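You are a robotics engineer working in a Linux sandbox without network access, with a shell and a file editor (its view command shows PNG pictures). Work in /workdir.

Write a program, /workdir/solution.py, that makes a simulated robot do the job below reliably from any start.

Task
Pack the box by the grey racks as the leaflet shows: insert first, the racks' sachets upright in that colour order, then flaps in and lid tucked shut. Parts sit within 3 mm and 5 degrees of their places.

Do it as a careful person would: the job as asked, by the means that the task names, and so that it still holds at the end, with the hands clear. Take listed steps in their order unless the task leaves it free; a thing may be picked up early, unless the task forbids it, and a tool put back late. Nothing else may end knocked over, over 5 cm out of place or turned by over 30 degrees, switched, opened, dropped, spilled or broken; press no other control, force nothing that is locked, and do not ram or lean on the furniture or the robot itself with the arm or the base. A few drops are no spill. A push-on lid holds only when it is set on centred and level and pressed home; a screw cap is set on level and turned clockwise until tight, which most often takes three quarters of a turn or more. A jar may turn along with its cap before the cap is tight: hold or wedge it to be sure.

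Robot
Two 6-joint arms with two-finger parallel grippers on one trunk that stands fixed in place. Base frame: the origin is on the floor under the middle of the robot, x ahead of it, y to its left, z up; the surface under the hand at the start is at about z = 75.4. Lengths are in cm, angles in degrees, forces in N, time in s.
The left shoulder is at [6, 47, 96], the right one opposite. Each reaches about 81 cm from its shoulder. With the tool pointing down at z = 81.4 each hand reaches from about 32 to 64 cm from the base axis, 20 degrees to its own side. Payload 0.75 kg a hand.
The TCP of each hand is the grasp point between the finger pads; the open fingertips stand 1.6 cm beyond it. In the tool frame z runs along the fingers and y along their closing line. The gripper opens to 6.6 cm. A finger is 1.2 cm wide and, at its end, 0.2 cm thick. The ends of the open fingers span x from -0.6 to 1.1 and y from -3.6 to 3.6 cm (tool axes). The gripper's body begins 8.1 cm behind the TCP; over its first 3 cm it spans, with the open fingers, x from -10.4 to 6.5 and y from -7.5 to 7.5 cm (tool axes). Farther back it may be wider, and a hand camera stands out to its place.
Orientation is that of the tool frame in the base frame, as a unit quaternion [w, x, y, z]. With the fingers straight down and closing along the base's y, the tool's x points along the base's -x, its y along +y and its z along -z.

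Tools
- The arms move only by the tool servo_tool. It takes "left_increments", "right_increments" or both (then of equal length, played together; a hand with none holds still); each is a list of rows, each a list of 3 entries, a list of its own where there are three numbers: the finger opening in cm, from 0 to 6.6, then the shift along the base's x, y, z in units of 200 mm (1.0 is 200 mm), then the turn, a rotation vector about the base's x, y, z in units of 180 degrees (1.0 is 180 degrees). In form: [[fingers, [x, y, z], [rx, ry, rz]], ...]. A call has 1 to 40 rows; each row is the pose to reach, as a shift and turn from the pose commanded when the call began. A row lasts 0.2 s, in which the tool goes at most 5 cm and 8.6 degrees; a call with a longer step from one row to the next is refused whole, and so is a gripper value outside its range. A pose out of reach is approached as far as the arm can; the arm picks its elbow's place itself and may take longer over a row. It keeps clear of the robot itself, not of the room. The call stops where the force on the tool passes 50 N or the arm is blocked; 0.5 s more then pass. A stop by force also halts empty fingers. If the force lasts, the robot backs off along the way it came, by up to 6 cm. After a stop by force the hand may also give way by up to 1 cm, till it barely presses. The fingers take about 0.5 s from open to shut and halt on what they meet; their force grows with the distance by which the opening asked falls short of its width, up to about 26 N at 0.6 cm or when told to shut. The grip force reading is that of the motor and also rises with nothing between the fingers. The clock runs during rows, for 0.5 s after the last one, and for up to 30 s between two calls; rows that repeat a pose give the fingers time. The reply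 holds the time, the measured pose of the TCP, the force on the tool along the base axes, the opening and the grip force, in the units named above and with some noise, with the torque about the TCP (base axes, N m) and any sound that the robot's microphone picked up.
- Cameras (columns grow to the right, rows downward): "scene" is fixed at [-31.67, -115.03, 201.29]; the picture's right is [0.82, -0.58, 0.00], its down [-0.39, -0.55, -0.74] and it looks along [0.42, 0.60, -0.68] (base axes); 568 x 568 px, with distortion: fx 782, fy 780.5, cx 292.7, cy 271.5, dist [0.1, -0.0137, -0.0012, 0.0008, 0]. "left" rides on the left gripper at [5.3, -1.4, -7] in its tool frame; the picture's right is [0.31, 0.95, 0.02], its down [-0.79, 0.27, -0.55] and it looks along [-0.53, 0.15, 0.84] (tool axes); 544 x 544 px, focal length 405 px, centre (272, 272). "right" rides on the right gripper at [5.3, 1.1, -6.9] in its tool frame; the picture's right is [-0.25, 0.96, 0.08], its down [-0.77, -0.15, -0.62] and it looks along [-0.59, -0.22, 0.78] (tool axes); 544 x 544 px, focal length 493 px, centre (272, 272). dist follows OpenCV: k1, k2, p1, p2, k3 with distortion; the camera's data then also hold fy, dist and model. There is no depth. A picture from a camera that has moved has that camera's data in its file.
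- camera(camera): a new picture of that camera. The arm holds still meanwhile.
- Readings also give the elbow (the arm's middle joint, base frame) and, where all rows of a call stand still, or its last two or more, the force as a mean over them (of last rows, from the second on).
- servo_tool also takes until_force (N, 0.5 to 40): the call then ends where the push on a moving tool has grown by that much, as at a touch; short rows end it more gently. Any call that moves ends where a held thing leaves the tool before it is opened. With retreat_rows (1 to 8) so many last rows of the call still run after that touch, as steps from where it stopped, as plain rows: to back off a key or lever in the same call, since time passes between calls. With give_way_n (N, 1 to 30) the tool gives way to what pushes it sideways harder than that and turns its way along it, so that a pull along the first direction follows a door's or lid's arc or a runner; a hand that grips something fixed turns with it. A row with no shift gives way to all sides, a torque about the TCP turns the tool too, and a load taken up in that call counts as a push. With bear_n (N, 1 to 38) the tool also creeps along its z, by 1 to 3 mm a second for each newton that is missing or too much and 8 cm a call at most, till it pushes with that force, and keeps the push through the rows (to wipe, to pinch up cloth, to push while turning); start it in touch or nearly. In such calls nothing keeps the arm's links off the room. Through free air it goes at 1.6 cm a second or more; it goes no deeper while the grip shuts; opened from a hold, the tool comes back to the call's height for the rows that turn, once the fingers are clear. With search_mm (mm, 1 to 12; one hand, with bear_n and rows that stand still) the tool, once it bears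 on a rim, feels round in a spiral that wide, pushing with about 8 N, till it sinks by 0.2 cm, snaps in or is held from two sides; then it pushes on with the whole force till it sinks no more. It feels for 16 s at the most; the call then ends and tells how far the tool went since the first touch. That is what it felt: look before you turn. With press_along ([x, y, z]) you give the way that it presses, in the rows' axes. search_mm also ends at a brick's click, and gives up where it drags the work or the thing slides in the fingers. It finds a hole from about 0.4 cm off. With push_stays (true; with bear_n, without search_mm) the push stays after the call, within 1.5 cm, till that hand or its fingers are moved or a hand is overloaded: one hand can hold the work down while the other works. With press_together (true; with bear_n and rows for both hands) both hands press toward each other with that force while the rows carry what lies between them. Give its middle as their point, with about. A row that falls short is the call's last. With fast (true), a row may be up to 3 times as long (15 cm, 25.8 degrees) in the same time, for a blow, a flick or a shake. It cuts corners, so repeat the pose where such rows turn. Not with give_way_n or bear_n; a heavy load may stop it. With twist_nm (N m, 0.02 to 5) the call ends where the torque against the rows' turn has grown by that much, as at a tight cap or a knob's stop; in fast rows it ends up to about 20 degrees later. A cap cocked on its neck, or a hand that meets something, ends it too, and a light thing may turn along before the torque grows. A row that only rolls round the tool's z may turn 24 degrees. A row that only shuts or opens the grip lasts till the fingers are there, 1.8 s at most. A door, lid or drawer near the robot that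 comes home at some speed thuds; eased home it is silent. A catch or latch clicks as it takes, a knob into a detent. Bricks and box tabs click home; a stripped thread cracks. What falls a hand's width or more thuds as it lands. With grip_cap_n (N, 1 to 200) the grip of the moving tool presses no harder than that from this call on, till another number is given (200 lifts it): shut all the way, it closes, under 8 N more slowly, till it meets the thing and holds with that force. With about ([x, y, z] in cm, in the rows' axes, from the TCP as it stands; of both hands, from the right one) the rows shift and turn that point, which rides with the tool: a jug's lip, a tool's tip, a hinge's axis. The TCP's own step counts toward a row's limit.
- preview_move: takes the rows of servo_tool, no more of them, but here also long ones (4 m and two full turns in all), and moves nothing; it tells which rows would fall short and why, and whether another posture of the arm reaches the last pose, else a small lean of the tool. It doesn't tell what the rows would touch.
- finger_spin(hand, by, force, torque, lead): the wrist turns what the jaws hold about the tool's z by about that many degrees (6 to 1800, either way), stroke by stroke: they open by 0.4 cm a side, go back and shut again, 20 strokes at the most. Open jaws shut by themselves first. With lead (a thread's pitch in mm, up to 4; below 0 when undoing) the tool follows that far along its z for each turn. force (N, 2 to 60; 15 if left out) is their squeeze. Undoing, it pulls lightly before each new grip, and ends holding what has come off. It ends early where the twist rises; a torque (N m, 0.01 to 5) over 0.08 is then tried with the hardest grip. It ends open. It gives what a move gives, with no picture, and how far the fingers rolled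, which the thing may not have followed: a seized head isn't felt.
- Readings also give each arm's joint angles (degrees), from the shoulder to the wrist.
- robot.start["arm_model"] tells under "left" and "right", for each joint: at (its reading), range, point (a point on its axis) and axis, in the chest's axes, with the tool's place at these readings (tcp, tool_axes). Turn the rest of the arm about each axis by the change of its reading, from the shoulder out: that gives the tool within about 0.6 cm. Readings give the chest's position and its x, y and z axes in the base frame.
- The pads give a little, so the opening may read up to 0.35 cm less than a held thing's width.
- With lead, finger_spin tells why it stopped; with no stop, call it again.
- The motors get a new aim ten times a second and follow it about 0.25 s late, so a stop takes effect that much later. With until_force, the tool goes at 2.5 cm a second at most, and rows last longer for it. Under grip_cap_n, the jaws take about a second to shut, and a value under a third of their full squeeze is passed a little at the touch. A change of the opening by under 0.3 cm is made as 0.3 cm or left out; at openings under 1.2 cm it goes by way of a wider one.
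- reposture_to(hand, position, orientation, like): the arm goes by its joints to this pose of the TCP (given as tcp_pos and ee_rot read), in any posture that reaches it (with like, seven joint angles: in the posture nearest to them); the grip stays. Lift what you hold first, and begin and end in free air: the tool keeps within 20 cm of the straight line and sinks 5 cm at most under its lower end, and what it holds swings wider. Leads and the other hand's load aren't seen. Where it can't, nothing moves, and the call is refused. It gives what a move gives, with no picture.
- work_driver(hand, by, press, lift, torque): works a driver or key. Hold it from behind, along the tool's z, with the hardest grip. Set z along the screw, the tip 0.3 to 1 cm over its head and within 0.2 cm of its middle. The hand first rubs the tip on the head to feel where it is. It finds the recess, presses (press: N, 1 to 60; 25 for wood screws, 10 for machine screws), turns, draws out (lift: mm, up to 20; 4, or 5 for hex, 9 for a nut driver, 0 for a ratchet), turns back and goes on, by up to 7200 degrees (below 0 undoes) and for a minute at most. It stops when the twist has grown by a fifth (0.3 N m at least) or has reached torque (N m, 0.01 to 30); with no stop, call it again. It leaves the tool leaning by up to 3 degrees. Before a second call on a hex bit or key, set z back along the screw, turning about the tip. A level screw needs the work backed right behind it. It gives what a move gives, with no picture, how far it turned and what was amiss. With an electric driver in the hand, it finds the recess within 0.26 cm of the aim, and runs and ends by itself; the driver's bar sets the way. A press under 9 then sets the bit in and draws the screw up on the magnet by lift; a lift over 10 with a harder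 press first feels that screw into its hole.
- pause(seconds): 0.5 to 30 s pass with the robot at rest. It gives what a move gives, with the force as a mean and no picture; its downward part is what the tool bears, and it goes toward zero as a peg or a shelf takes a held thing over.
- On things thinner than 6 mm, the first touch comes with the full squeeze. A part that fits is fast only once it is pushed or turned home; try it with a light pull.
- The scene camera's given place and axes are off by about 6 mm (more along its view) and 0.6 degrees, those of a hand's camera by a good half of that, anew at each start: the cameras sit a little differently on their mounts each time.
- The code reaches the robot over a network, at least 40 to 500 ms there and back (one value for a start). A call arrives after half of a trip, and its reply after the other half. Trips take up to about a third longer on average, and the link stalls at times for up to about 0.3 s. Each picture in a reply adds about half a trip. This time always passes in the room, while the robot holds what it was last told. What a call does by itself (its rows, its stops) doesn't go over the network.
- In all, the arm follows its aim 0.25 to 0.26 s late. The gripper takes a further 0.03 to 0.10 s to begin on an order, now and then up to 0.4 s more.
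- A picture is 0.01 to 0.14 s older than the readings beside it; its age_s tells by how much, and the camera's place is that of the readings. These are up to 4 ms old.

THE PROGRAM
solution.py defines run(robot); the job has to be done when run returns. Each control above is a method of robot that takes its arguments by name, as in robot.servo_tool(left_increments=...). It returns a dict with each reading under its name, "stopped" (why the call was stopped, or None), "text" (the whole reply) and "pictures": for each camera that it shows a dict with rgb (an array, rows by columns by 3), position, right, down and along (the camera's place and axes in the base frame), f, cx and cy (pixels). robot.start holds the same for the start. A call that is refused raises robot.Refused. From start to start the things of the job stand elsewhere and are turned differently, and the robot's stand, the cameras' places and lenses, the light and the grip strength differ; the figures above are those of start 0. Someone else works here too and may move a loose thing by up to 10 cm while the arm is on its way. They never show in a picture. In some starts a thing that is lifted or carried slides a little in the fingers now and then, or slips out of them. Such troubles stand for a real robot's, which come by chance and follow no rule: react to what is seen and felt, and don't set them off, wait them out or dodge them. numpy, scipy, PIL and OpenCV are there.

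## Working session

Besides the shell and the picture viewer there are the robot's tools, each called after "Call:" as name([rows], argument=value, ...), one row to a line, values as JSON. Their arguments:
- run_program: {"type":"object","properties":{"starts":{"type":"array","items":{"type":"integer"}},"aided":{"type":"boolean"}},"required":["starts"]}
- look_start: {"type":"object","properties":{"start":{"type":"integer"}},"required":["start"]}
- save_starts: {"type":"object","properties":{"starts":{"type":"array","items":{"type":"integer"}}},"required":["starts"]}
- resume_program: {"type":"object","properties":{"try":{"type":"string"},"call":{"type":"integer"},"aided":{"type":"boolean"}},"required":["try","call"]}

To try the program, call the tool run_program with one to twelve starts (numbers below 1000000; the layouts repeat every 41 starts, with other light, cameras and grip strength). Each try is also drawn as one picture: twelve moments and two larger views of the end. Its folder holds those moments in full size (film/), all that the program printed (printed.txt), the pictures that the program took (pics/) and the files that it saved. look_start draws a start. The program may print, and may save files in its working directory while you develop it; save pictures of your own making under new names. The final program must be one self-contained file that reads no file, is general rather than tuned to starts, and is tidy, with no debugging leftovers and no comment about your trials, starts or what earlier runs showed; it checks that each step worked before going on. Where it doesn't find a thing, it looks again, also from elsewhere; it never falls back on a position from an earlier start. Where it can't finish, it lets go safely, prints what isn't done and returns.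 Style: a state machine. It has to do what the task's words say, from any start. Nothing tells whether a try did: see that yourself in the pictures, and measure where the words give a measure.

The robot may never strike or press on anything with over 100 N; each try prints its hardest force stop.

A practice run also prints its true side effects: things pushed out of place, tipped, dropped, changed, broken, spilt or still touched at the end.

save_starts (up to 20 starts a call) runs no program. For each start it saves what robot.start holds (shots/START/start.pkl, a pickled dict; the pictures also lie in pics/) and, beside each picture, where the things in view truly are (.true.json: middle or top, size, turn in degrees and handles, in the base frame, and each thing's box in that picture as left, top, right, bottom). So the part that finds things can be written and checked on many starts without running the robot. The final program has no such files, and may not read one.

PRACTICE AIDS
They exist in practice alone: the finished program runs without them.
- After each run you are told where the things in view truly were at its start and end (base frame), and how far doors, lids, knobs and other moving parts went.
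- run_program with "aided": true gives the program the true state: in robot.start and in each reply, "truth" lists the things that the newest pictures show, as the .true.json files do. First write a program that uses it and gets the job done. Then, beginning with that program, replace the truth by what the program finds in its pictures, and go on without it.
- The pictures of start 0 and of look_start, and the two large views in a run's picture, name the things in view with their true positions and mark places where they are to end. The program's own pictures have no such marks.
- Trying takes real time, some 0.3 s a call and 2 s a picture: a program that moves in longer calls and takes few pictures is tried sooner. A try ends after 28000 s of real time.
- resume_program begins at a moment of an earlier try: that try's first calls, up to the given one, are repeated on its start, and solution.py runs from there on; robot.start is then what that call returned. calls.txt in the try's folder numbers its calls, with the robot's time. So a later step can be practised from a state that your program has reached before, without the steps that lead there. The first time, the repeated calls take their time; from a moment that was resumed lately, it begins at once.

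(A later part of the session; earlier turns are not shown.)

```bash
cd /workdir && cat src/50_plan.py src/60_scene.py
```

```text
# ---------------------------------------------------------------- keeping clear
# What moves is a set of balls (x, y, z, radius); what stands is a list of rounded blocks.

FINGER_BALLS = np.array([[0.27, 0.2, 1.2, 0.5], [0.1, 0.5, 0, 0.9], [0, 0.9, -1.8, 1.5], [0, 1.5, -4.5, 2.2]])
BODY_BALLS = np.array([[0, 5.5, -9.5, 2.4], [0, -5.5, -9.5, 2.4], [0, 2, -9.3, 2.8], [0, -2, -9.3, 2.8],
                       [5.8, 0, -8.2, 2.9], [0, 0, -13.5, 4], [0, 0, -19, 4.5], [-5, 0, -12, 2.8], [-8.2, 0, -10.8, 3.1]])
PITCHES = (20, 25, 30, 35, 40, 45, 50)
SACHET_BITE, RIB_BITE, TUCK_OPENING = 1.15, 0.9, 4.0
SACHET_HOVER, SACHET_CARRY = 7.2, 10.3


def block(T, low, high, radius=0.0):
    return inv(T @ shift(*np.add(low, high) / 2)), np.subtract(high, low) / 2, radius


def placed(T, balls):
    return np.column_stack([apply(T, balls[:, :3]), balls[:, 3]])


def balls_at(points, radius=0.0):
    return np.insert(points, 3, radius, axis=1)


def hand_balls(opening):
    fingers = FINGER_BALLS + [0, opening / 2, 0, 0]
    return np.vstack([BODY_BALLS, fingers, fingers * [1, -1, 1, 1]])


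def clearance(balls, blocks):
    """The least distance from the balls to the blocks; leading axes of balls stand for separate cases."""
    least = np.full(balls.shape[:-2], np.inf)
    for to_block, half, radius in blocks:
        out = np.abs(apply(to_block, balls[..., :3])) - half
        distance = norm(np.maximum(out, 0)) + np.minimum(out.max(-1), 0) - radius
        least = np.minimum(least, (distance - balls[..., 3]).min(-1))
    return least


def lack(value, wanted):
    return np.maximum(wanted - value, 0) ** 2


def scaled(T, scale):
    return moved(T, (scale - 1) * T[:3, 3])


def tips_at(T, yaw, pitch, depth=0.0):
    """The tool pose that puts the middle of the fingertips this far below T's origin."""
    return T @ shift(z=-depth) @ pointing(yaw, pitch) @ shift(-0.27, 0, -1.6)


def between(A, B, step=1.5):
    by, turn = gap(A, B)
    count = int(max(norm(by) / step, norm(turn) / (5 * step))) + 1
    return [moved(A, part * by, part * turn) for part in np.arange(1, count + 1) / count]


def along(poses, step=1.5):
    return [T for A, B in zip(poses, poses[1:]) for T in between(A, B, step)]


def lid_block(box, scale, angle=LID_OPEN):
    return block(box @ scaled(lid_pose(angle), scale), scale * np.array([-11.8, -7, -0.8]), scale * np.array([0, 7, 0.1]))


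def box_balls(scale):
    rim = np.vstack([lattice([-BOX_X, BOX_X], np.linspace(-7, 7, 7), 2), lattice(np.linspace(-4, 4.5, 5), [-7, 7], 2),
                     lattice(np.linspace(-4, 4.5, 5), [-8.2, 8.2], 8.7)])
    lid = apply(lid_pose(LID_OPEN), lattice([-4, -7, -10.2], np.linspace(-7, 7, 5), 0))
    return balls_at(scale * np.vstack([rim, lid]))


def wall_grip(box, scale, hand):
    """The tool pose that pinches the box's front wall."""
    return tips_at(box @ shift(-5.15 * scale, SIDE[hand], BOX_Z * scale), -90 * SIDE[hand], 20, 2.0)


class Closing:
    """The tool poses for closing a box. Places are nominal and in the box's axes."""

    FLAP_HANDS = {"left": (-1, pointing(-30, 20)), "right": (-3, rot_x(25) @ pointing(-15, 35))}

    def __init__(self, box, scale):
        self.box, self.scale = box, scale

    def touch(self, place, turn, point):
        """The tool pose with this turn that puts a point of the tool at the place."""
        return self.box @ shift(*self.scale * np.array(place)) @ turn @ inv(shift(*point))

    def flap(self, hand, y, z):
        """Shut fingertips by the flap on the hand's own side."""
        x, turn = self.FLAP_HANDS[hand]
        return self.touch((x, SIDE[hand] * y, z), turn, (0.76, 0, 1.6))

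    def flap_sweep(self, hand):
        return [self.flap(hand, y, z) for y, z in ((9.8, 7.9), (7.2, 8.1), (6.3, 7.8), (5.8, 7.2), (5.7, 6.7))]

    def hook(self, angle, radius=7.0, y=6.9):
        """The open left hand, its far finger behind the side edge of the lid at this angle."""
        turn = pointing(-90 - np.clip(yaw_of(self.box) - 5, 0, 20), 42)
        return self.touch(apply(lid_pose(angle), [-radius, y, 0]), turn, (0, 3.3, -1))

    def straddle(self, hand, place, opening, lean, pitch):
        """One finger behind the other, the near one at the place, the hand leaning toward the robot."""
        turn = rot_y(-lean) @ pointing(-90 * SIDE[hand], pitch)
        return self.touch(place, turn, (0.76, -SIDE[hand] * opening / 2, 1.6))

    def drawing(self, opening, lean, z=6.7, y=5.8):
        """The left hand's near finger on its flap and the far one behind the lid."""
        return self.straddle("left", (-1.4, y, z), opening, lean, 20)

    def over_lid(self, y, z):
        return self.touch((-1.5, -y, z), self.FLAP_HANDS["right"][1], (0.27, 0, 1.6))

    def shoehorn(self, x, z, lean):
        """The right hand's near finger in front of the tuck flap and the far one on the lid."""
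        return self.straddle("right", (x, -1.2, z), TUCK_OPENING * self.scale, lean, 25)

    def backstop(self, yaw, behind, aside=0.0, above=0.0):
        """The left hand's shut fingers, their flank by the lid's hinge."""
        return self.touch(LID_HINGE + (behind, 2 + aside, above), pointing(yaw, 40), (1.1, -0.95, -0.05))

    def extremes(self):
        return {"left": [self.hook(127), self.backstop(-85, 2)],
                "right": [self.flap("right", 10, 11), self.shoehorn(-7.3, 14, 12), self.shoehorn(-4, 7, 0)]}


class Planner:
    """Chooses where the box should stand, how it gets there and how steeply each part is held."""

    def __init__(self, arms, scale, leaflet, standing, front):
        self.arms, self.scale, self.leaflet, self.front = arms, scale, leaflet, front
        self.standing = standing + [leaflet]

    def strain(self, hand, poses, blocks):
        """How badly these tool poses lack reach or room."""
        reach = min(self.arms[hand].slack_in_reach(T) for T in poses)
        room = clearance(np.vstack([placed(T, BODY_BALLS) for T in poses]), blocks)
        return 3 * lack(reach, 2.5) + 100 * lack(reach, 0.8) + 2 * lack(room, 2.0)

    def pitch_for(self, hand, source, target, box):
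        """The best pitch for taking a part from source to target, and its cost."""
        blocks = [self.leaflet, lid_block(box, self.scale)]
        costs = [self.strain(hand, [tips_at(T, 0, pitch, depth) for T in (source, target) for depth in (1, -9)], blocks)
                 + ((pitch - 20) / 18) ** 2 for pitch in PITCHES]
        return PITCHES[np.argmin(costs)], min(costs)

    def backstop_yaw(self, box):
        """The more the fingers come from behind, the less the box can wedge them upward."""
        closing, best = Closing(box, self.scale), min(-108, -90 - yaw_of(box))
        return min(np.arange(best, -65, 4), key=lambda yaw: ((yaw - best) / 40) ** 2
                   + self.strain("left", [closing.backstop(yaw, 4)], [self.leaflet]))

    def slide(self, box, goal):
        """The hand and the poses by which the box is best slid to the goal, and the cost."""
        by, turn = gap(box, goal)
        outline, options = box_balls(self.scale), []
        wanted = min(1.5, clearance(placed(box, outline), self.standing))
        for x, y, part in itertools.product((0.5, 0, 1), (0.5, 0, 1), (0.5, 0, 1)):
            route = [box, moved(box, by * [x, y, 0], part * turn), goal]
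            way = along(route, 2)
            room = clearance(np.array([placed(T, outline) for T in way]), self.standing).min()
            options.append((3 * lack(room, wanted) + 0.02 * len(way), route, way))
            if room >= wanted:
                break
        cost, route, way = min(options, key=lambda option: option[0])
        strain, _, hand = min((self.strain(hand, [wall_grip(T, self.scale, hand) for T in [box @ shift(z=5)] + way],
                                           [self.leaflet]), -SIDE[hand] * box[1, 3], hand) for hand in HANDS)
        return hand, route[1:], cost + strain

    def work_cost(self, box, moves):
        """How awkward the job is with the box here; moves lists (hand, source, target in the box)."""
        costs = [self.pitch_for(hand, source, box @ target, box)[1] for hand, source, target in moves]
        closing = sum(self.strain(hand, poses, [self.leaflet]) for hand, poses in Closing(box, self.scale).extremes().items())
        return max(costs, default=0) + 0.1 * sum(costs) + 0.5 * closing

    def standing_cost(self, outlines):
        return (2 * lack(clearance(outlines, self.standing), 1.8) + 0.2 * lack(clearance(outlines, [self.leaflet]), 4)
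                + 0.5 * lack(outlines[..., 0].min(-1), self.front))

    def place_for(self, box, moves):
        """The hand and the route that bring the box to a good place, or None if it may stay."""
        spots, rough = lattice(np.arange(28, 58), np.arange(-16, 25), box[2, 3]), []
        for yaw in range(-60, 76, 5):
            cost = self.standing_cost(placed(rot_z(yaw), box_balls(self.scale)) + balls_at(spots)[:, None])
            cost += (yaw / 35) ** 2 + 0.03 * norm(spots - box[:3, 3])
            slacks = [self.arms[hand].span - norm(spots - self.arms[hand].shoulder + apply(
                tips_at(rot_z(yaw) @ target, 0, 35, -9), self.arms[hand].wrist)) for hand, _, target in moves]
            guess = cost + 0.4 * lack(np.min(slacks, axis=0), 4.5)
            rough += [(guess[i], cost[i], pose((0, 0, yaw), spots[i])) for i in np.argsort(guess)[[0, 1, 3, 6, 10, 16, 25]]]
        least = self.standing_cost(placed(box, box_balls(self.scale))) + (yaw_of(box) / 35) ** 2
        least, best = least + self.work_cost(box, moves) - 1.0, None
        for _, cost, goal in sorted(rough, key=lambda item: item[0])[:70]:
            if cost < least:
                cost += self.work_cost(goal, moves)
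            if cost < least:
                hand, route, more = self.slide(box, goal)
                if cost + more < least:
                    least, best = cost + more, (hand, route)
        return best


# ---------------------------------------------------------------- the scene

@dataclass
class Sighting:
    """A pose as a camera saw it, so that it gains from all that is learnt of the arm later."""
    hand: str
    joints: np.ndarray
    seen: np.ndarray


@dataclass(eq=False)
class Sachet:
    hand: str
    hue: float
    sighting: Sighting
    colour: str = None
    slot: int = None
    in_rack: bool = True
    packed: bool = False


OCTAHEDRON = 1.25 * np.vstack([np.eye(3), -np.eye(3)])


class Scene:
    """Knows where everything is, looks at it and takes the hands safely past it."""

    def __init__(self, rig):
        self.rig, self.world = rig, rig.world
        self.racks, self.sachets, self.known = {}, [], set()
        self.leaflet = self.insert_in_box = None
        self.loads = {hand: np.zeros((0, 4)) for hand in HANDS}
        self.shapes = {"box": EMPTY_BOX, "insert": INSERT}
        self.lid = LID_OPEN

    @property
    def box(self):
        return self.world.thing("box")

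    def in_box(self, T):
        return self.box @ scaled(T, self.world.scale)

    def where(self, sighting, height=0.0):
        """A sighting as an upright pose at this nominal height."""
        T = self.world.unview(sighting, sighting.seen)
        return pose((0, 0, yaw_of(T)), (*T[:2, 3], self.world.table + height * self.world.scale))

    def top_of(self, sachet):
        return self.where(sachet.sighting, RACK_FLOOR + SACHET_HEIGHT)

    def leaflet_foot(self):
        """The leaflet's pose and its own scale, which follows from its standing on the table."""
        eye, T = self.world.camera(self.leaflet)[:3, 3], self.world.unview(self.leaflet, self.leaflet.seen)
        stretch = (eye[2] - self.world.table) / (eye[2] - T[2, 3])
        return pose((0, 0, yaw_of(T)), eye + stretch * (T[:3, 3] - eye)), stretch * self.world.scale

    # -- what is in the way

    def leaflet_block(self):
        foot, scale = self.leaflet_foot()
        return block(foot @ rot_y(LEAFLET_LEAN), (0, -LEAFLET_Y * scale, 0), (4, LEAFLET_Y * scale, LEAFLET_TOP * scale))

    def part_blocks(self, headroom=0.0):
        """The racks and the parts that stand outside the box."""
        blocks = [block(self.where(rack), (-4, -7.8, 0), (4, 7.8, 3)) for rack in self.racks.values()]
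        blocks += [block(self.top_of(sachet), (-4.7, -0.3, -6), (4.7, 0.3, headroom))
                   for sachet in self.sachets if sachet.in_rack]
        if "insert" in self.known:
            blocks.append(block(self.world.thing("insert"), (-5, -6.8, 0), (5, 6.8, 2.8 + headroom)))
        return blocks

    def obstacles(self, hand):
        other, scale = OTHER[hand], self.world.scale
        blocks = self.part_blocks() + [block(shift(z=self.world.table), (0, -90, -9), (90, 90, 0))]
        blocks += [block(shift(*ball[:3]), (0, 0, 0), (0, 0, 0), ball[3] + 1)
                   for ball in placed(self.world.hand(other), self.balls(other))]
        if self.leaflet:
            blocks.append(self.leaflet_block())
        if "box" in self.known:
            blocks += [block(self.box, scale * np.array([-5.3, -8.2, 0]), scale * np.array([5.3, 8.2, 8.8])),
                       lid_block(self.box, scale, self.lid)]
        else:
            blocks.append(block(shift(z=self.world.table), (28, -20, 0), (70, 25, 18)))
        return blocks

    def balls(self, hand):
        return np.vstack([hand_balls(self.rig.arms[hand].width), self.loads[hand]])

    def travel(self, hand, goal, *then, **how):
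        """Take a hand to the goal by the clearest of several ways, then straight through further poses."""
        here, arm, balls, blocks = self.world.hand(hand), self.rig.arms[hand], self.balls(hand), self.obstacles(hand)
        pitch = -np.degrees(np.arcsin((here[2, 0] + goal[2, 0]) / 2))
        middle = shift(*(here[:3, 3] + goal[:3, 3]) / 2) @ pointing((yaw_of(here) + yaw_of(goal)) / 2, pitch)
        routes = [[middle, goal]]
        for rise, back in itertools.product((0, 4, 9, 15), (0, 6, 12)):
            top = max(here[2, 3], goal[2, 3]) + rise
            routes.append([moved(T, (x, 0, top - T[2, 3])) for T, x in ((here, 0), (middle, -back), (goal, 0))] + [goal])

        def cost(route):
            way = along([here] + route)
            room = clearance(np.array([placed(T, balls) for T in way]), blocks)
            return lack(room, 1.6).sum() + 0.03 * len(way) + 10 * lack(min(map(arm.slack_in_reach, way)), 0.7)

        for route in sorted(routes, key=cost)[:4]:
            if self.rig.path(hand, route, 16) is not None:
                if cost(route) > 3: note('  TIGHT travel', hand, float(cost(route)))  #D
                return self.rig.go(hand, *route, *then, **how)
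        raise Trouble(f"the {hand} hand finds no way")

    def park(self, hand):
        y = self.where(self.racks[hand])[1, 3] + SIDE[hand] * 8
        self.travel(hand, shift(25, y, 104) @ pointing(0, 0), opening=6.6)

    # -- looking

    def aimed(self, hand, target, distance, heading, pitch):
        """The tool pose whose camera sees the target between the fingertips, along this heading."""
        eye = self.rig.arms[hand].mount[:3, 3]
        ray = unit([0.9, 0, 1.6] - eye)
        x, y, _ = apply(pointing(0, pitch), ray)
        turn = pointing(heading - np.degrees(np.arctan2(y, x)), pitch)
        return shift(*target - apply(turn, eye + distance * ray)) @ turn

    def face(self, hand, target, views, avoid=()):
        """Take the first of the views (distance, heading, pitch) that has room and is within reach."""
        blocks, arm = self.obstacles(hand) + list(avoid), self.rig.arms[hand]
        poses = [self.aimed(hand, target, *view) for view in views]
        costs = [lack(clearance(placed(T, hand_balls(6.6)), blocks), 2) + lack(arm.slack_in_reach(T), 2) + 0.02 * i
                 for i, T in enumerate(poses)]
        if min(costs) > 2.5:
            raise Trouble(f"the {hand} hand has no room for a view")
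        self.travel(hand, poses[np.argmin(costs)], opening=6.6)

    def look(self, hand):
        """A picture in which the other hand is masked."""
        picture, other = self.rig.look(hand), OTHER[hand]
        T = inv(self.world.camera(picture)) @ self.world.hand(other)
        for ball in placed(T, hand_balls(self.rig.arms[other].width)):
            if ball[2] > 2 * ball[3]:
                picture.cover(ball[:3] + ball[3] * OCTAHEDRON)
        return picture

    def spot(self, name, picture, reach=0.0, turn=40):
        """Learn a thing's place from a picture, searching within reach if it isn't where it was."""
        world, shape = self.world, self.shapes[name]
        if name == "box" and name in self.known and world.measure(name, picture, shape, 0.74 if reach else 0.6):
            return True
        if not reach:
            return False
        fit, quality = search_shape(picture, shape, world.view(picture, world.thing(name)),
                                    (reach, reach, 0, 0, 0, turn), PAST_INSERT if name == "insert" else None)
        note('  search', name, float(quality))  #D
        if quality < 0.66:
            return False
        if name not in self.known or not world.measure(name, picture, shape, fit.support - 0.06, (3, 2, 1.2), fit.pose):
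            world.put(name, world.unview(picture, fit.pose), 3)
            return name not in self.known or bool(world.measure(name, picture, shape, 0.66, (3, 2, 1.2), fit.pose))
        return True

    def locate(self, name, hand, distance=27, heading=0, pitch=-5):
        """Look at the box or the insert until it is where it was expected, in the middle of the picture."""
        height, misses = 7 if name == "box" else 1.5, 0
        for _ in range(6):
            before = self.world.thing(name)
            aside = [(0, 0), (0, 0), (0, 8), (0, -8), (-8, 0), (8, 0)][misses]
            views = itertools.product(distance + 7 * bool(misses) + np.array([0, 4, -3, 8]),
                                      heading - SIDE[hand] * np.array([0, 25, 50]), pitch + np.array([0, 10, 20, 30]))
            self.face(hand, before[:3, 3] + (*aside, height), views)
            if not self.spot(name, self.look(hand), 12):
                misses += 1
            elif norm(gap(before, self.world.thing(name))[0]) < 2.5 and not misses:
                return self.world.thing(name)
            else:
                misses = 0
        raise Trouble(f"the {name} can't be seen")

    def find_rack(self, hand):
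        for x, y in ((27, 21), (27, 31), (27, 10), (35, 21), (20, 21), (34, 32), (34, 10)):
            self.travel(hand, shift(x, SIDE[hand] * y, 106) @ pointing(0, -8))
            picture = self.look(hand)
            below = self.world.view(picture, shift(x + 12, SIDE[hand] * y, self.world.table))
            seen, quality = search_rack(picture, below, (15, 12, 0, 0, 0, 45))
            note('  rack', hand, float(quality))  #D
            if quality > 0.7:
                self.racks[hand] = Sighting(hand, picture.joints, seen)
                return
        raise Trouble(f"the {hand} rack can't be found")

    def find(self, name, hands, guess):
        """Search for the box or the insert round a guess until two pictures agree."""
        world, turn = self.world, 180 if name == "box" else 90
        for aside, hand in itertools.product(((0, 0), (-6, 0), (6, 0), (0, 8), (0, -8)), hands):
            world.put(name, shift(*guess + (*aside, 0)), 3)
            self.park(OTHER[hand])
            for distance in (36, 30, 33):
                before = world.thing(name)
                views = itertools.product((distance, distance + 5), (0, -SIDE[hand] * 30), (-5, 8, 20))
                self.face(hand, before[:3, 3] + (0, 0, 5 if name == "box" else 1), views)
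                if not self.spot(name, self.look(hand), 12, turn):
                    break
                by, turned = gap(before, world.thing(name))
                if distance != 36 and norm(by) < 2 and abs(wrap(turned[2], 2 * turn)) < 8:
                    self.known.add(name)
                    return hand
        raise Trouble(f"the {name} can't be found")

    def find_sachets(self, hand):
        """The five sachets of a rack, seen at a slant so that their faces show."""
        for heading, pitch in ((55, 5), (70, 12), (40, 15)):
            rack = self.where(self.racks[hand])
            views = itertools.product((29, 33), yaw_of(rack) + SIDE[hand] * heading * np.array([-1, -0.7, 1]), [pitch])
            self.face(hand, rack[:3, 3] + (0, 0, 4), views)
            picture, found = self.look(hand), []
            seen, _ = search_rack(picture, self.world.view(picture, rack), (10, 10, 0, 0, 0, 20))
            self.racks[hand] = Sighting(hand, picture.joints, seen)
            for slot, out in enumerate((0.5, 0, 0, 0, -0.5)):
                seat, spans = seen @ rack_seat(slot) @ shift(y=out), (2.7, 1.1 + abs(out), 0, 0, 0, 8)
                T, quality = max((search_sachet(picture, hue, seat, spans) for hue in HUES.values()), key=lambda m: m[1])
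                hue, _ = hue_at(picture, apply(T, lattice(np.linspace(-4, 4, 30), 0, [-0.25, -0.45])))
                note('  sachet', hand, slot, float(quality), float(hue)); mark(picture, T)  #D
                if quality > 0.2:
                    found.append(Sachet(hand, hue, Sighting(hand, picture.joints, T)))
            if len(found) == 5:
                return found
        raise Trouble(f"the {hand} rack doesn't show five sachets")

    def read_leaflet(self):
        """The colour order, from the icons in the corners of the leaflet's steps 3 to 7."""
        icons = np.array([[(1 - step % 4) * LEAFLET_CELL + 1.15, LEAFLET_ROWS[step // 4] - 1] for step in range(2, 7)])
        window = lattice(np.arange(-0.9, 1, 0.07), np.arange(-0.9, 1, 0.07), 0)[:, :2]
        guess, hues = shift(*self.where(self.racks["right"])[:3, 3] + (10, -10, 0)), {}
        for heading, pitch in ((0, 35), (-10, 40), (10, 30), (-20, 35), (15, 42), (0, 28)):
            unread = [i for i in range(5) if i not in hues]
            foot = self.leaflet_foot()[0] if self.leaflet else guess
            target = apply(foot, on_leaflet(icons[unread].mean(0) * [0.8, 1] - [0, 5]))
            self.face("right", target, [(distance, heading, pitch) for distance in (38, 34, 42)])
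            picture = self.look("right")
            fit, quality = search_shape(picture, LEAFLET, self.world.view(picture, foot), (7, 12, 3, 0, 0, 12), PAST_LEAFLET)
            note('  leaflet', float(quality)); mark(picture, fit.pose, LEAFLET)  #D
            if quality < 0.62:
                continue
            self.leaflet = Sighting("right", picture.joints, fit.pose)
            for i in unread:
                points = apply(fit.pose, on_leaflet(icons[i] + window))
                if picture.shows(picture.project(points)).all():
                    hues[i] = icon_hue(picture, points)
            if len(hues) == 5:
                note('  icons', np.array([hues[i] for i in range(5)]))  #D
                return name_colours([hues[i] for i in range(5)], 1)
        raise Trouble("the leaflet can't be read")
```

```bash
cd /workdir && cat src/30_vision.py dev/rec.py dev/build.py dev/show.py dev/replay.py
```

```text
# ---------------------------------------------------------------- pictures

class Picture:
    """A hand camera's picture, with the joint readings at which it was taken."""

    def __init__(self, raw, hand, joints):
        self.hand, self.joints = hand, joints
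        self.rgb = cv2.GaussianBlur(np.asarray(raw["rgb"], np.float32), (0, 0), 0.8)
        self.log = np.log(self.rgb + 60)
        self.focal = raw["f"]
        self.centre = np.array([raw["cx"], raw["cy"]]) - 0.5
        self.free = np.ones(self.rgb.shape[:2], np.uint8)

    def project(self, points):
        """Pixels of points that are given in the camera's axes."""
        return self.centre + self.focal * points[..., :2] / np.maximum(points[..., 2:], 0.3)

    def cover(self, points, margin=6):
        """Ignore what lies behind the convex body with these corners."""
        hull = cv2.convexHull(np.rint(self.project(points)).astype(np.int32))
        cv2.fillConvexPoly(self.free, hull, 0)
        cv2.polylines(self.free, [hull], True, 0, 2 * margin)

    def at(self, image, uv):
        rows, columns = self.free.shape
        return image[np.rint(uv[..., 1]).astype(int).clip(0, rows - 1),
                     np.rint(uv[..., 0]).astype(int).clip(0, columns - 1)]

    def shows(self, uv):
        within = (uv > 3).all(-1) & (uv < np.array(self.free.shape[::-1]) - 4).all(-1)
        return within & (self.at(self.free, uv) > 0)

    def outline(self, shape, T):
        """Which of a shape's edge points are in view, their pixels and their normals."""
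        points = apply(T, shape.points)
        uv = self.project(points)
        seen = self.shows(uv) & (points[:, 2] > 1)
        seen[seen] = ~shape.hides(shape.points[seen], inv(T)[:3, 3])
        tangent = unit(self.project(apply(T, (shape.points + 0.01 * shape.along)[seen])) - uv[seen])
        return seen, uv[seen], tangent[:, ::-1] * [1, -1]

    def edges_near(self, uv, normal, reach, length, darker=False):
        """Offsets and weights of the edges that cross each normal within reach."""
        steps = np.arange(-reach - 2.0, reach + 3)
        line = uv[:, None] + normal[:, None] * steps[:, None]
        profile = 0
        for aside in np.linspace(-length, length, 5):
            grid = (line + aside * (normal[:, ::-1] * [-1, 1])[:, None]).astype(np.float32)
            profile = profile + cv2.remap(self.log, grid, None, cv2.INTER_LINEAR, borderMode=cv2.BORDER_REPLICATE) / 5
        change = profile[:, 2:] - profile[:, :-2]
        strength = norm(change) / np.sqrt(3)
        if darker:
            strength *= change.sum(-1) < 0
        before, here, after = strength[:, :-2], strength[:, 1:-1], strength[:, 2:]
        peak = (here > before) & (here >= after) & self.shows(line[:, 2:-2])
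        offset = steps[2:-2] + peak * 0.5 * (before - after) / np.minimum(before - 2 * here + after, -1e-6)
        return offset, peak * here ** 3 / (here ** 3 + 0.025 ** 3) * (1 + 4 * np.minimum(here, 0.25))

    @cached_property
    def lines(self):
        """For each of eight directions, how clearly an edge that runs that way passes near each pixel."""
        dx, dy = (cv2.Sobel(self.log, -1, *order, scale=0.25) for order in ((1, 0), (0, 1)))
        maps = []
        for angle in np.arange(8) * np.pi / 8:
            c, s = float(np.cos(angle)), float(np.sin(angle))
            end = np.rint([5 * c, 5 * s]).astype(int)
            kernel = cv2.line(np.zeros((11, 11), np.float32), (5 - end).tolist(), (5 + end).tolist(), 1)
            across = norm(cv2.filter2D(c * dy - s * dx, -1, kernel / kernel.sum()))
            along = cv2.filter2D(norm(c * dx + s * dy), -1, kernel / kernel.sum())
            clear = np.maximum(across - 1.5 * along, 0) * self.free
            near = cv2.dilate(clear / (clear + 0.03), cv2.getStructuringElement(cv2.MORPH_ELLIPSE, (9, 9)))
            maps.append(cv2.GaussianBlur(near, (0, 0), 3))
        return np.stack(maps, -1)

    @cached_property
    def white(self):
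        """The colour of the picture's lighter half."""
        pixels = self.rgb[self.free > 0][::7]
        return np.median(pixels[pixels.sum(1) >= np.median(pixels.sum(1))], axis=0)

    @cached_property
    def hsv(self):
        return cv2.cvtColor(self.rgb / self.white, cv2.COLOR_RGB2HSV)

    @cached_property
    def vivid(self):
        _, saturation, value = cv2.split(self.hsv)
        return ramp(saturation, 0.15, 0.45) * ramp(saturation * value, 0.05, 0.15) * self.free

    @cached_property
    def dark(self):
        return ramp(self.hsv[..., 2], 0.6, 0.4) * (1 - self.vivid) * self.free

    def tint(self, hue):
        return self.vivid * ramp(np.abs(wrap(self.hsv[..., 0] - hue)), *hue_tolerance(hue))


def ramp(x, zero, one):
    return np.clip((x - zero) / (one - zero), 0, 1)


def hue_tolerance(hue):
    """Red, orange and yellow lie close together; green and purple have room."""
    return (22, 9) if abs(wrap(hue - 25)) < 50 else (45, 22)


@dataclass
class Fit:
    pose: np.ndarray      # of the shape, in the camera's axes
    change: np.ndarray    # shift and turn from the expected pose, in the shape's axes
    cov: np.ndarray
    support: float        # the share of the visible outline that lies on edges
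    count: int            # the number of visible outline points


def nudged(T, change):
    return T @ pose(change[3:], change[:3])


def difference(A, B):
    """The change that nudges A into B."""
    step = inv(A) @ B
    return np.r_[step[:3, 3], turn_of(step)]


def fit_shape(picture, shape, expected, cov, widths=(8, 5, 3, 2, 1.2), start=None, darker=False):
    """Pull a shape's outline onto the picture's edges, narrowing the catch width (pixels) in steps."""
    change = np.zeros(6) if start is None else difference(expected, start)
    prior = np.linalg.inv(cov)
    for width in widths:
        seen, uv, normal = picture.outline(shape, nudged(expected, change))
        if len(uv) < 12:
            return Fit(expected, np.zeros(6), cov, 0.0, len(uv))
        offset, weight = picture.edges_near(uv, normal, int(3 * width + 2), min(3 + width, 8), darker)
        slopes = [picture.project(apply(nudged(expected, change + d), shape.points[seen])) - uv
                  for d in 1e-3 * np.eye(6)]
        J = (np.array(slopes) * normal).sum(-1).T / 1e-3
        step = np.zeros(6)
        for _ in range(8):
            pull = weight * np.exp(-0.5 * ((offset - (J @ step)[:, None]) / width) ** 2)
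            total = pull.sum(1) + 1e-9
            trust = total / (total + 0.15)
            weighted = J.T * trust / (2 * width) ** 2
            info = weighted @ J + prior
            step = np.linalg.solve(info, weighted @ ((pull * offset).sum(1) / total) - prior @ change)
        change = change + step
    return Fit(nudged(expected, change), change, np.linalg.inv(info), trust.mean(), len(uv))


def spread(*sigmas):
    return np.diag(np.square(np.array(sigmas, float)))


def camera_on_hand(picture, given, opening):
    """The camera's true pose in tool axes, from where the fingers show in its picture, or None."""
    shape = finger_shape(opening)
    seen, _, normal = picture.outline(shape, inv(given))
    offsets = np.array(list(itertools.product(np.arange(-1.35, 1.4, 0.15), repeat=3)))
    uv = picture.project(apply(inv(given), shape.points[seen] + offsets[:, None]))
    grey = picture.log.mean(2)
    contrast = picture.at(grey, uv - 5 * normal) - picture.at(grey, uv + 5 * normal)
    start = inv(given) @ shift(*offsets[contrast.clip(-0.3, 0.3).mean(1).argmax()])
    about_camera = np.array([difference(inv(given), inv(moved(given, d[:3], d[3:]))) for d in 0.01 * np.eye(6)]).T
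    cov = about_camera @ spread(30, 30, 38, 22, 22, 22) @ about_camera.T
    fit = fit_shape(picture, shape, inv(given), cov, (5, 3, 2, 1, 1), start, darker=True)
    return inv(fit.pose) if fit.support > 0.7 else None



def scan(score, T, spans, step, turn_step):
    """Score all poses on a grid round T. Gives their changes from T and their scores, the best first."""
    ticks = [np.linspace(-span, span, 2 * int(np.ceil(span / size)) + 1)
             for span, size in zip(spans, [step] * 3 + [turn_step] * 3)]
    shifts, turns = (np.array(list(itertools.product(*part))) for part in (ticks[:3], ticks[3:]))
    offsets = (shifts @ T[:3, :3].T)[:, None]
    scores = np.array([score(T @ pose(turn), offsets) for turn in turns])
    turn, place = np.unravel_index(np.argsort(-scores, axis=None)[:3000], scores.shape)
    return np.hstack([shifts[place], turns[turn]]), scores[turn, place]


def line_score(picture, shape, unseen):
    """A score for scan: how well a shape's edges lie on the picture's lines."""
    def score(T, offsets):
        chosen = np.flatnonzero(~shape.hides(shape.points, inv(T)[:3, 3]))
        chosen = chosen[::1 + len(chosen) // 90]
        points = apply(T, shape.points[chosen]) + offsets
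        uv = picture.project(points)
        run = picture.project(points + 0.1 * shape.along[chosen] @ T[:3, :3].T) - uv
        direction = np.rint(np.arctan2(run[..., 1], run[..., 0]) * 8 / np.pi).astype(int) % 8
        found = np.take_along_axis(picture.at(picture.lines, uv), direction[..., None], -1)[..., 0]
        return np.where(picture.shows(uv), found, unseen).mean(1)
    return score


def search_shape(picture, shape, T, spans, past=None, tries=12):
    """The best fit of a shape anywhere within the spans round T, and how good it is."""
    there = line_score(picture, shape, 0.25)
    beyond = line_score(picture, past, 0.3) if past else lambda T, offsets: np.zeros(len(offsets))
    changes, _ = scan(lambda *where: there(*where) - 0.3 * beyond(*where), T, spans, 0.8, 6)
    found = []
    while len(changes) and len(found) < tries:
        fit = fit_shape(picture, shape, nudged(T, changes[0]), spread(1, 1, 1.2, 3, 3, 4), (6, 4, 3, 2, 1.2))
        in_view = fit.count / np.sum(~shape.hides(shape.points, inv(fit.pose)[:3, 3]))
        found.append((fit.support - 0.25 * (1 - in_view) - 0.15 * beyond(fit.pose, np.zeros((1, 1, 3)))[0], fit))
        apart = changes - changes[0]
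        changes = changes[(norm(apart[:, :3]) > 0.9 + 0.15 * len(found)) | (np.abs(wrap(apart[:, 5])) > 15)]
    quality, fit = max(found, key=lambda item: item[0])
    return fit, quality


def edge_support(picture, shape, T, width=2.0):
    """The share of a shape's visible outline that lies on edges, as it stands."""
    _, uv, normal = picture.outline(shape, T)
    if len(uv) < 8:
        return 0.0
    offset, weight = picture.edges_near(uv, normal, int(3 * width), 6)
    total = (weight * np.exp(-0.5 * (offset / width) ** 2)).max(1)
    return np.mean(total / (total + 0.5))


def patch_score(picture, probes):
    """A score for scan: the weighted means of images at sets of points."""
    def score(T, offsets):
        total = 0
        for image, points, weight in probes:
            uv = picture.project(apply(T, points) + offsets)
            total = total + weight * (picture.at(image, uv) * picture.shows(uv)).mean(1)
        return total
    return score


def lattice(xs, ys, zs):
    return np.array(list(itertools.product(*map(np.atleast_1d, (xs, ys, zs)))), float)


def search_rack(picture, T, spans):
    """A full rack: five coloured sachets between dark blocks, on a light table."""
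    tops = lattice(np.linspace(-3, 3, 4), RACK_PITCH * np.arange(-2, 3), 6.4)
    body = np.vstack([lattice([-2, 0, 2], RACK_PITCH * np.arange(-1.5, 2), 2.9), lattice(-3.3, np.arange(-7, 8, 2), 0.5)])
    around = np.vstack([lattice(-5.2, np.arange(-7, 8, 2), 0), lattice([-3, 0, 3], [-9.3, 9.3], 0),
                        lattice(8, RACK_PITCH * np.arange(-1.5, 2), 0)])
    score = patch_score(picture, [(cv2.dilate(picture.vivid, np.ones((5, 5))), tops, 0.4), (picture.dark, body, 0.3),
                                  (ramp(picture.hsv[..., 2], 0.4, 0.6) * (1 - picture.vivid), around, 0.3)])
    changes, scores = scan(score, T, spans, 0.6, 5)
    return nudged(T, changes[0]), scores[0]


def search_sachet(picture, hue, T, spans, depth=3.2):
    """A sachet's pose near T and how clear it is, from its coloured border down to this depth."""
    sides = [(lattice(np.linspace(-4.4, 4.4, 23), 0, 0), (1, 0, 0), (0, 0, 1))]
    sides += [(lattice(end * SACHET_X, 0, -np.arange(0.3, depth, 0.3)), (0, 0, 1), (end, 0, 0)) for end in (1, -1)]
    if depth >= SACHET_HEIGHT:
        sides.append((lattice(np.linspace(-4.4, 4.4, 23), 0, -SACHET_HEIGHT), (1, 0, 0), (0, 0, -1)))
    tint, spans = picture.tint(hue), np.array(spans, float)
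    for step, turn_step, margin in ((0.3, 4, 0.3), (0.08, 1, 0.14)):
        inner, outer = [], []
        for points, along, out in sides:
            across = unit(np.cross(along, points - inv(T)[:3, 3]))
            across *= np.sign(across @ out)[:, None]
            inner.append(points - margin * np.array(out))
            outer.append(points + margin * (np.array(out) + across * (1 - across @ out)[:, None]))
        image = cv2.GaussianBlur(tint, (0, 0), 0.3 * margin * picture.focal / norm(T[:3, 3]))
        score = patch_score(picture, [(image, np.vstack(inner), 1), (image, np.vstack(outer), -0.8)])
        changes, scores = scan(score, T, spans, step, turn_step)
        T, spans = nudged(T, changes[0]), np.minimum(spans, [0.32] * 3 + [3] * 3)
    return T, scores[0]


def hue_at(picture, points):
    """The mean hue of the coloured ones among these points (camera axes), and how coloured they are."""
    uv = picture.project(points)
    hue, saturation, value = picture.at(picture.hsv, uv).T
    mean = np.mean(picture.shows(uv) * saturation ** 3 * np.minimum(value, 0.5) * np.exp(1j * np.radians(hue)))
    return np.degrees(np.angle(mean)), abs(mean)


def name_colours(hues, each):
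    """Share the colours out among these hues, so many of each."""
    names = list(HUES) * each
    cost = np.square(wrap(np.array(hues)[:, None] - [HUES[name] for name in names]))
    return [names[i] for i in linear_sum_assignment(cost)[1]]


def icon_hue(picture, points):
    """The hue of a small coloured mark that lies among these points (camera axes) on a pale ground."""
    pixels = picture.at(picture.rgb, picture.project(points)) / picture.white
    chroma = np.log(pixels + 0.1) - np.log(pixels + 0.1).mean(1, keepdims=True)
    mark = pixels[np.argsort(norm(chroma - np.median(chroma, axis=0)))[-len(points) // 25:]].mean(0)
    return cv2.cvtColor(mark[None, None], cv2.COLOR_RGB2HSV)[0, 0, 0]


# ---- development recorder
import pickle as _pickle, traceback as _tb, time as _time
class _Rec:
    def __init__(s, robot):
        s._r = robot; s.start = robot.start; s.Refused = robot.Refused; s.log = [('start', {}, robot.start)]; s.lines = []; s.t = 0
    def __getattr__(s, name):
        def call(**kw):
            try: r = getattr(s._r, name)(**kw)
            except s.Refused as e:
                s.log.append((name, kw, {'refused': str(e)})); note('REFUSED', e); raise
            s.log.append((name, kw, r)); s.t = r.get('time_s', s.t)
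            if r.get('stopped'): note('STOPPED', r['stopped'])
            odd = [l for l in r.get('text', '').split('\n') if not l.startswith(('left_', 'right_', 'time_s', 'chest', 'taken', 'left joints', 'right joints', 'truth'))]
            if odd: note('TEXT', *odd)
            return r
        return call
_REC = None
def note(*a):
    with np.printoptions(precision=2, suppress=True, linewidth=200):
        _REC.lines.append('[%d %.0fs] ' % (len(_REC.log) - 1, _REC.t) + ' '.join('%.2f' % x if isinstance(x, float) else str(x) for x in a))
def true_things(name, r=None):
    r = r or next(r for _, _, r in _REC.log[::-1] if r.get('truth'))
    return [t for t in r.get('truth', []) if t['name'].endswith(name)]
_measure = World.measure
def _m(self, name, picture, *a, **k):
    f = _measure(self, name, picture, *a, **k)
    note('  measure', name, picture.hand, *((float(f.support), f.count, f.change) if f else ('FAIL',)), '->', self.x[self.part[name]], 'z', float(self.table), 'k %.3f' % self.scale)
    if f: mark(picture, f.pose, a[0])
    return f
World.measure = _m
import io as _io, base64 as _b64, zlib as _zl
_c = [[x, 0, z] for x, z in ((-SACHET_X, 0), (SACHET_X, 0), (SACHET_X, -5.9), (-SACHET_X, -5.9))]
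_SACH = Shape([[_c[i], _c[(i + 1) % 4]] for i in range(4)], step=.3)
def mark(picture, T, shape=_SACH):
    r = next(r for _, k, r in _REC.log[::-1] if k.get('camera') == picture.hand)
    r.setdefault('marks', []).append(picture.outline(shape, T)[1])
def compare(job, name, T):
    rs = [r for _, _, r in _REC.log[::-1] if r.get('truth')]
    if not rs: return
    b = next(t for r in rs for t in true_things('variety box', r)); k = b['size'][0] / 14
    B = pose((0, 0, b['yaw'] + 90), b['centre']) @ shift(z=-3.3 * k)
    mine = apply(inv(job.scene.box), T[:3, 3]); c = [apply(inv(B), t['centre']) for t in true_things(name, rs[0])]
    note('  CMP', name, 'mine', mine, 'true-mine', min(c, key=lambda c: norm(c - mine)) - mine if c else None)
def _last(name):
    return next((t for _, _, r in _REC.log[::-1] if r.get('truth') for t in true_things(name, r)), None)
def _true_box():
    b = _last('variety box')
    if b: k = b['size'][0] / 14; return pose((0, 0, b['yaw'] + 90), b['centre']) @ shift(z=-3.3 * k), k, b
def _true_sachets():
    B, k, b = _true_box(); out = {}; iy = apply(inv(B), _last('insert')['centre'])[1]
    for t in true_things('sachet'):
        c = apply(inv(B), t['corners']); m = apply(inv(B), t['centre']); i = int(round(4.5 - m[1] / RIB_PITCH / k))
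        if 0 <= i < 10 and abs(m[0]) < 2 and m[2] >= out.get(i, [0] * 3)[2]:
            out[i] = m[0], m[1] - iy - (4.5 - i) * RIB_PITCH * k, m[2], np.degrees(np.arctan(np.linalg.lstsq(np.c_[c[:, [2, 0]], np.ones(4)], c[:, 1], rcond=None)[0][0]))
    return out
def sachets(job):
    if _true_box(): note('  SACHETS', ' '.join('%d(%.2f %.2f %.0f)' % (i, s[0], s[1], s[3]) for i, s in sorted(_true_sachets().items())), 'ins', apply(inv(_true_box()[0]), _last('insert')['centre']))
def trace(job, tag):
    if not _true_box(): return
    b = _true_box()[2]; s = job.sachet; T = _true_sachets()
    note('  TRACE', tag, 'ctl', difference(job.seat(s), job.world.hand(s.hand) @ job.grip)[:4], 'true', np.array(T.get(s.slot, ())), 'prev', np.array(T.get(s.slot - 1, [0] * 4))[[1, 3]], b['centre'], b['yaw'], b['tilt'])
def tell(job, hand):
    if not _true_box(): return
    B, k, b = _true_box(); w = job.rig.arms[hand].width / 2; now = lambda n: (_last(n) or {}).get('now')
    note('  TELL', hand[0], apply(inv(B) @ job.world.hand(hand), [.76, -SIDE[hand] * w, 1.6]) / k, 'lid', now('lid'), 'b', 100 - now('tuck flap'), 'flaps', now('left dust flap'), now('right dust flap'), b['centre'], b['yaw'], b['tilt'], _REC.log[-1][2].get('heard') or '')
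class _P(_pickle.Pickler):
    def persistent_id(s, o):
        if o is _REC: return '_REC'
        if isinstance(o, type) and globals().get(o.__name__) is o and o is not Rotation: return o.__name__
class _U(_pickle.Unpickler):
    def persistent_load(s, n): return globals()[n]
_SNAPS = {}
def snapshot(job, state):
    f = _io.BytesIO(); _P(f).dump(job); _SNAPS[len(_REC.log) - 1] = (state, f.getvalue())
    if state != 'next_part': note('==', state, *([job.sachet.slot, job.sachet.hand] if job.sachet else []))
_RESUME = None
def _resume(robot):
    job = _U(_io.BytesIO(_zl.decompress(_b64.b64decode(_RESUME[1])))).load(); job.run(_RESUME[0])
_run = _resume if _RESUME else run
def run(robot):
    global _REC
    _REC = _Rec(robot); t0 = _time.time(); c0 = _time.process_time()
    try: _run(_REC)
    except BaseException:
        note(_tb.format_exc()); print(_tb.format_exc()[-300:])
    finally:
        note('real', _time.time() - t0, 'cpu', _time.process_time() - c0)
        if not getattr(robot, 'replay', False) is True:
            _pickle.dump(_REC.log, open('log.pkl', 'wb')); _pickle.dump(_SNAPS, open('snaps.pkl', 'wb')); open('notes.txt', 'w').write('\n'.join(_REC.lines) + '\n')
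# build.py [final] | [extra.py ...] [resume RUN CALL [STATE]]
import sys,glob,pickle,zlib,base64
a=sys.argv[1:];s=''.join(open(f).read() for f in sorted(glob.glob('/workdir/src/*.py')))
if a[:1]==['final']: s=''.join(l for l in s.splitlines(True) if not l.rstrip().endswith('#D'))
else:
    while a and a[0].endswith('.py'): s+='\n\n'+open(a.pop(0)).read()
    r=open('/workdir/dev/rec.py').read()
    if a:
        st,b=pickle.load(open(glob.glob('/workdir/runs/'+a[1]+'*')[0]+'/snaps.pkl','rb'))[int(a[2])]
        r=r.replace('_RESUME = None','_RESUME = (%r, %r)'%((a[3:]+[st])[0],base64.b64encode(zlib.compress(b))))
    s+=r
compile(s,'solution.py','exec');open('/workdir/solution.py','w').write(s)
# show.py run cols size call... : hand pictures of the given calls, turned upright
import sys,pickle,glob,cv2,numpy as np
sys.path.insert(0,'/workdir/dev')
from mont import mont
d=sorted(glob.glob('/workdir/runs/'+sys.argv[1]+'*'))[0]
L=pickle.load(open(d+'/log.pkl','rb'));ims=[]
for c in sys.argv[4:]:
    c=int(c)
    while not L[c][2].get('pictures'): c+=1
    for n,p in L[c][2]['pictures'].items():
        im=np.ascontiguousarray(np.asarray(p['rgb'],np.uint8)[...,::-1])
        for j,m in enumerate(L[c][2].get('marks',[])):
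            for u in m: cv2.circle(im,tuple(np.rint(u*8).astype(int).tolist()),7,[(0,255,0),(255,255,0),(255,0,255)][j%3],-1,cv2.LINE_AA,3)
        if n!='scene': im=np.ascontiguousarray(im[::-1,::-1])
        cv2.putText(im,f'{c} {n}',(5,25),0,0.8,(0,255,255),2);ims.append(im)
mont(ims,'/workdir/out/m.png',int(sys.argv[2]),int(sys.argv[3]))
import pickle,glob,numpy as np
class Fake:
    replay=True;Refused=RuntimeError
    def __init__(s,L): s.start=L[0][2];s.it=iter(L[1:])
    def __getattr__(s,name):
        def call(**k):
            n,_,r=next(s.it);assert n==name,(n,name);return r
        return call
def load(sol='/workdir/solution.py'):
    g={'__name__':'__main__'};exec(compile(open(sol).read(),sol,'exec'),g);return g
def play(g,run):
    L=pickle.load(open(sorted(glob.glob('/workdir/runs/'+run))[0]+'/log.pkl','rb'));g['run'](Fake(L));return L
```

```bash
cd /workdir && ls runs | tail -8; grep -v "measure\|TEXT" runs/038_start10/notes.txt | tail -32 | cut -c1-200; echo; grep -A1 "  flap \|  lid " runs/038_start0/notes.txt runs/038_start25/notes.txt | cut -c1-330
```

```text
034_start25
035_start25
036_start25
037_start25
038_start0
038_start10
038_start25
038_start5
[0 0s] == survey
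[3 4s]   rack left 0.69
[5 7s]   rack left 0.63
[7 10s]   rack left 0.88
[9 13s]   rack right 0.82
[11 16s]   leaflet 0.74
[13 20s]   leaflet 0.74
[15 24s]   leaflet 0.76
[17 29s]   leaflet 0.75
[19 34s]   leaflet 0.74
[21 38s]   leaflet 0.77
[21 38s] Traceback (most recent call last):
  File "solution.py", line 1741, in run
    try: _run(_REC)
         ~~~~^^^^^^
  File "solution.py", line 1656, in run
    Job(robot).run()
    ~~~~~~~~~~~~~~^^
  File "solution.py", line 1651, in run
    state = getattr(self, state)()
  File "solution.py", line 1323, in survey
    order = scene.read_leaflet()
  File "solution.py", line 1283, in read_leaflet
    raise Trouble("the leaflet can't be read")
<run_path>.Trouble: the leaflet can't be read

[21 38s] real 36.07 cpu 6.22

runs/038_start0/notes.txt:[389 564s]   flap 49 [0.55 0.61 0.64 0.59 0.46 0.38 0.69 0.62 0.17 0.46 0.57 0.34 0.33 0.27 0.26 0.26 0.29 0.25 0.22 0.17]
runs/038_start0/notes.txt:[389 564s]   flap 94 [0.52 0.45 0.43 0.45 0.55 0.56 0.58 0.6  0.48 0.38 0.56 0.68 0.41 0.4  0.73 0.48 0.14 0.1  0.11 0.1 ]
runs/038_start0/notes.txt-[389 564s] == lower_lid
--
runs/038_start0/notes.txt:[405 604s]   lid 27 [0.46 0.47 0.46 0.39 0.39 0.4  0.38 0.39 0.38 0.37 0.34 0.35 0.33 0.33 0.31 0.49 0.54 0.24 0.22 0.22 0.22 0.22 0.23 0.22 0.23 0.44 0.63 0.66 0.41 0.36 0.4  0.36 0.33 0.32 0.28 0.24]
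runs/038_start0/notes.txt-[405 604s]   SACHETS 0(0.22 -0.19 -9) 1(0.17 -0.13 -5) 2(0.13 -0.17 -5) 3(0.08 -0.10 -3) 4(0.05 -0.24 -8) 5(0.20 -0.16 -4) 6(0.45 -0.16 -6) 7(0.19 -0.02 -2) 8(0.34 0.07 8) 9(-0.00 -0.01 5) ins [0.1  0.01 1.52]
--
runs/038_start0/notes.txt:[427 644s]   lid 0 [0.75 0.57 0.42 0.37 0.36 0.35 0.38 0.36 0.36 0.33 0.25 0.22 0.31 0.31 0.27 0.28 0.17 0.14 0.15 0.26 0.27 0.28 0.33 0.35 0.28 0.35 0.31 0.25 0.3  0.29 0.23 0.19 0.36 0.36 0.33 0.33]
runs/038_start0/notes.txt-[427 644s]   SACHETS 0(0.03 -0.20 -9) 1(0.16 -0.12 -6) 2(-0.00 -0.17 -8) 3(0.02 -0.09 -5) 4(0.07 -0.22 -8) 5(-0.01 -0.16 -4) 6(0.13 -0.17 -8) 7(0.05 -0.01 2) 8(0.06 0.16 9) 9(0.11 0.04 8) ins [-0.09 -0.11  1.52]
--
runs/038_start25/notes.txt:[400 614s]   flap 40 [0.44 0.44 0.51 0.56 0.56 0.78 0.49 0.23 0.19 0.2  0.47 0.56 0.16 0.1  0.1  0.08 0.09 0.08 0.08 0.17]
runs/038_start25/notes.txt:[400 614s]   flap 40 [0.52 0.52 0.53 0.57 0.51 0.78 0.56 0.25 0.21 0.2  0.34 0.7  0.2  0.13 0.1  0.09 0.08 0.08 0.19 0.19]
runs/038_start25/notes.txt-[400 614s] == lower_lid
--
runs/038_start25/notes.txt:[416 655s]   lid 34 [0.49 0.46 0.44 0.38 0.36 0.33 0.32 0.29 0.29 0.26 0.23 0.25 0.27 0.25 0.22 0.21 0.2  0.21 0.2  0.27 0.24 0.23 0.26 0.28 0.3  0.53 0.33 0.14 0.13 0.14 0.17 0.19 0.28 0.63 0.7  0.54]
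runs/038_start25/notes.txt-[416 655s]   SACHETS 0(0.10 0.02 -3) 1(-0.10 -0.34 -16) 2(0.00 -0.00 -5) 3(-0.20 0.24 10) 4(-0.20 0.08 63) 5(0.20 -0.38 -73) 6(0.10 0.26 89) 8(-0.40 -0.56 37) ins [-0.1   0.    1.53]
--
runs/038_start25/notes.txt:[440 698s]   lid 0 [0.73 0.6  0.42 0.35 0.3  0.31 0.32 0.31 0.3  0.3  0.26 0.23 0.31 0.3  0.28 0.28 0.14 0.1  0.11 0.18 0.2  0.17 0.19 0.21 0.14 0.24 0.22 0.18 0.25 0.24 0.17 0.18 0.34 0.34 0.27 0.25]
runs/038_start25/notes.txt-[440 698s]   SACHETS 0(-0.00 0.02 -6) 1(-0.26 -0.33 -15) 2(0.11 -0.01 -3) 3(-0.12 0.24 12) 4(-0.19 -0.32 71) 5(0.18 -0.09 -81) 6(0.05 0.46 89) 8(-0.26 -0.35 50) ins [-0.1   0.1   1.53]
```

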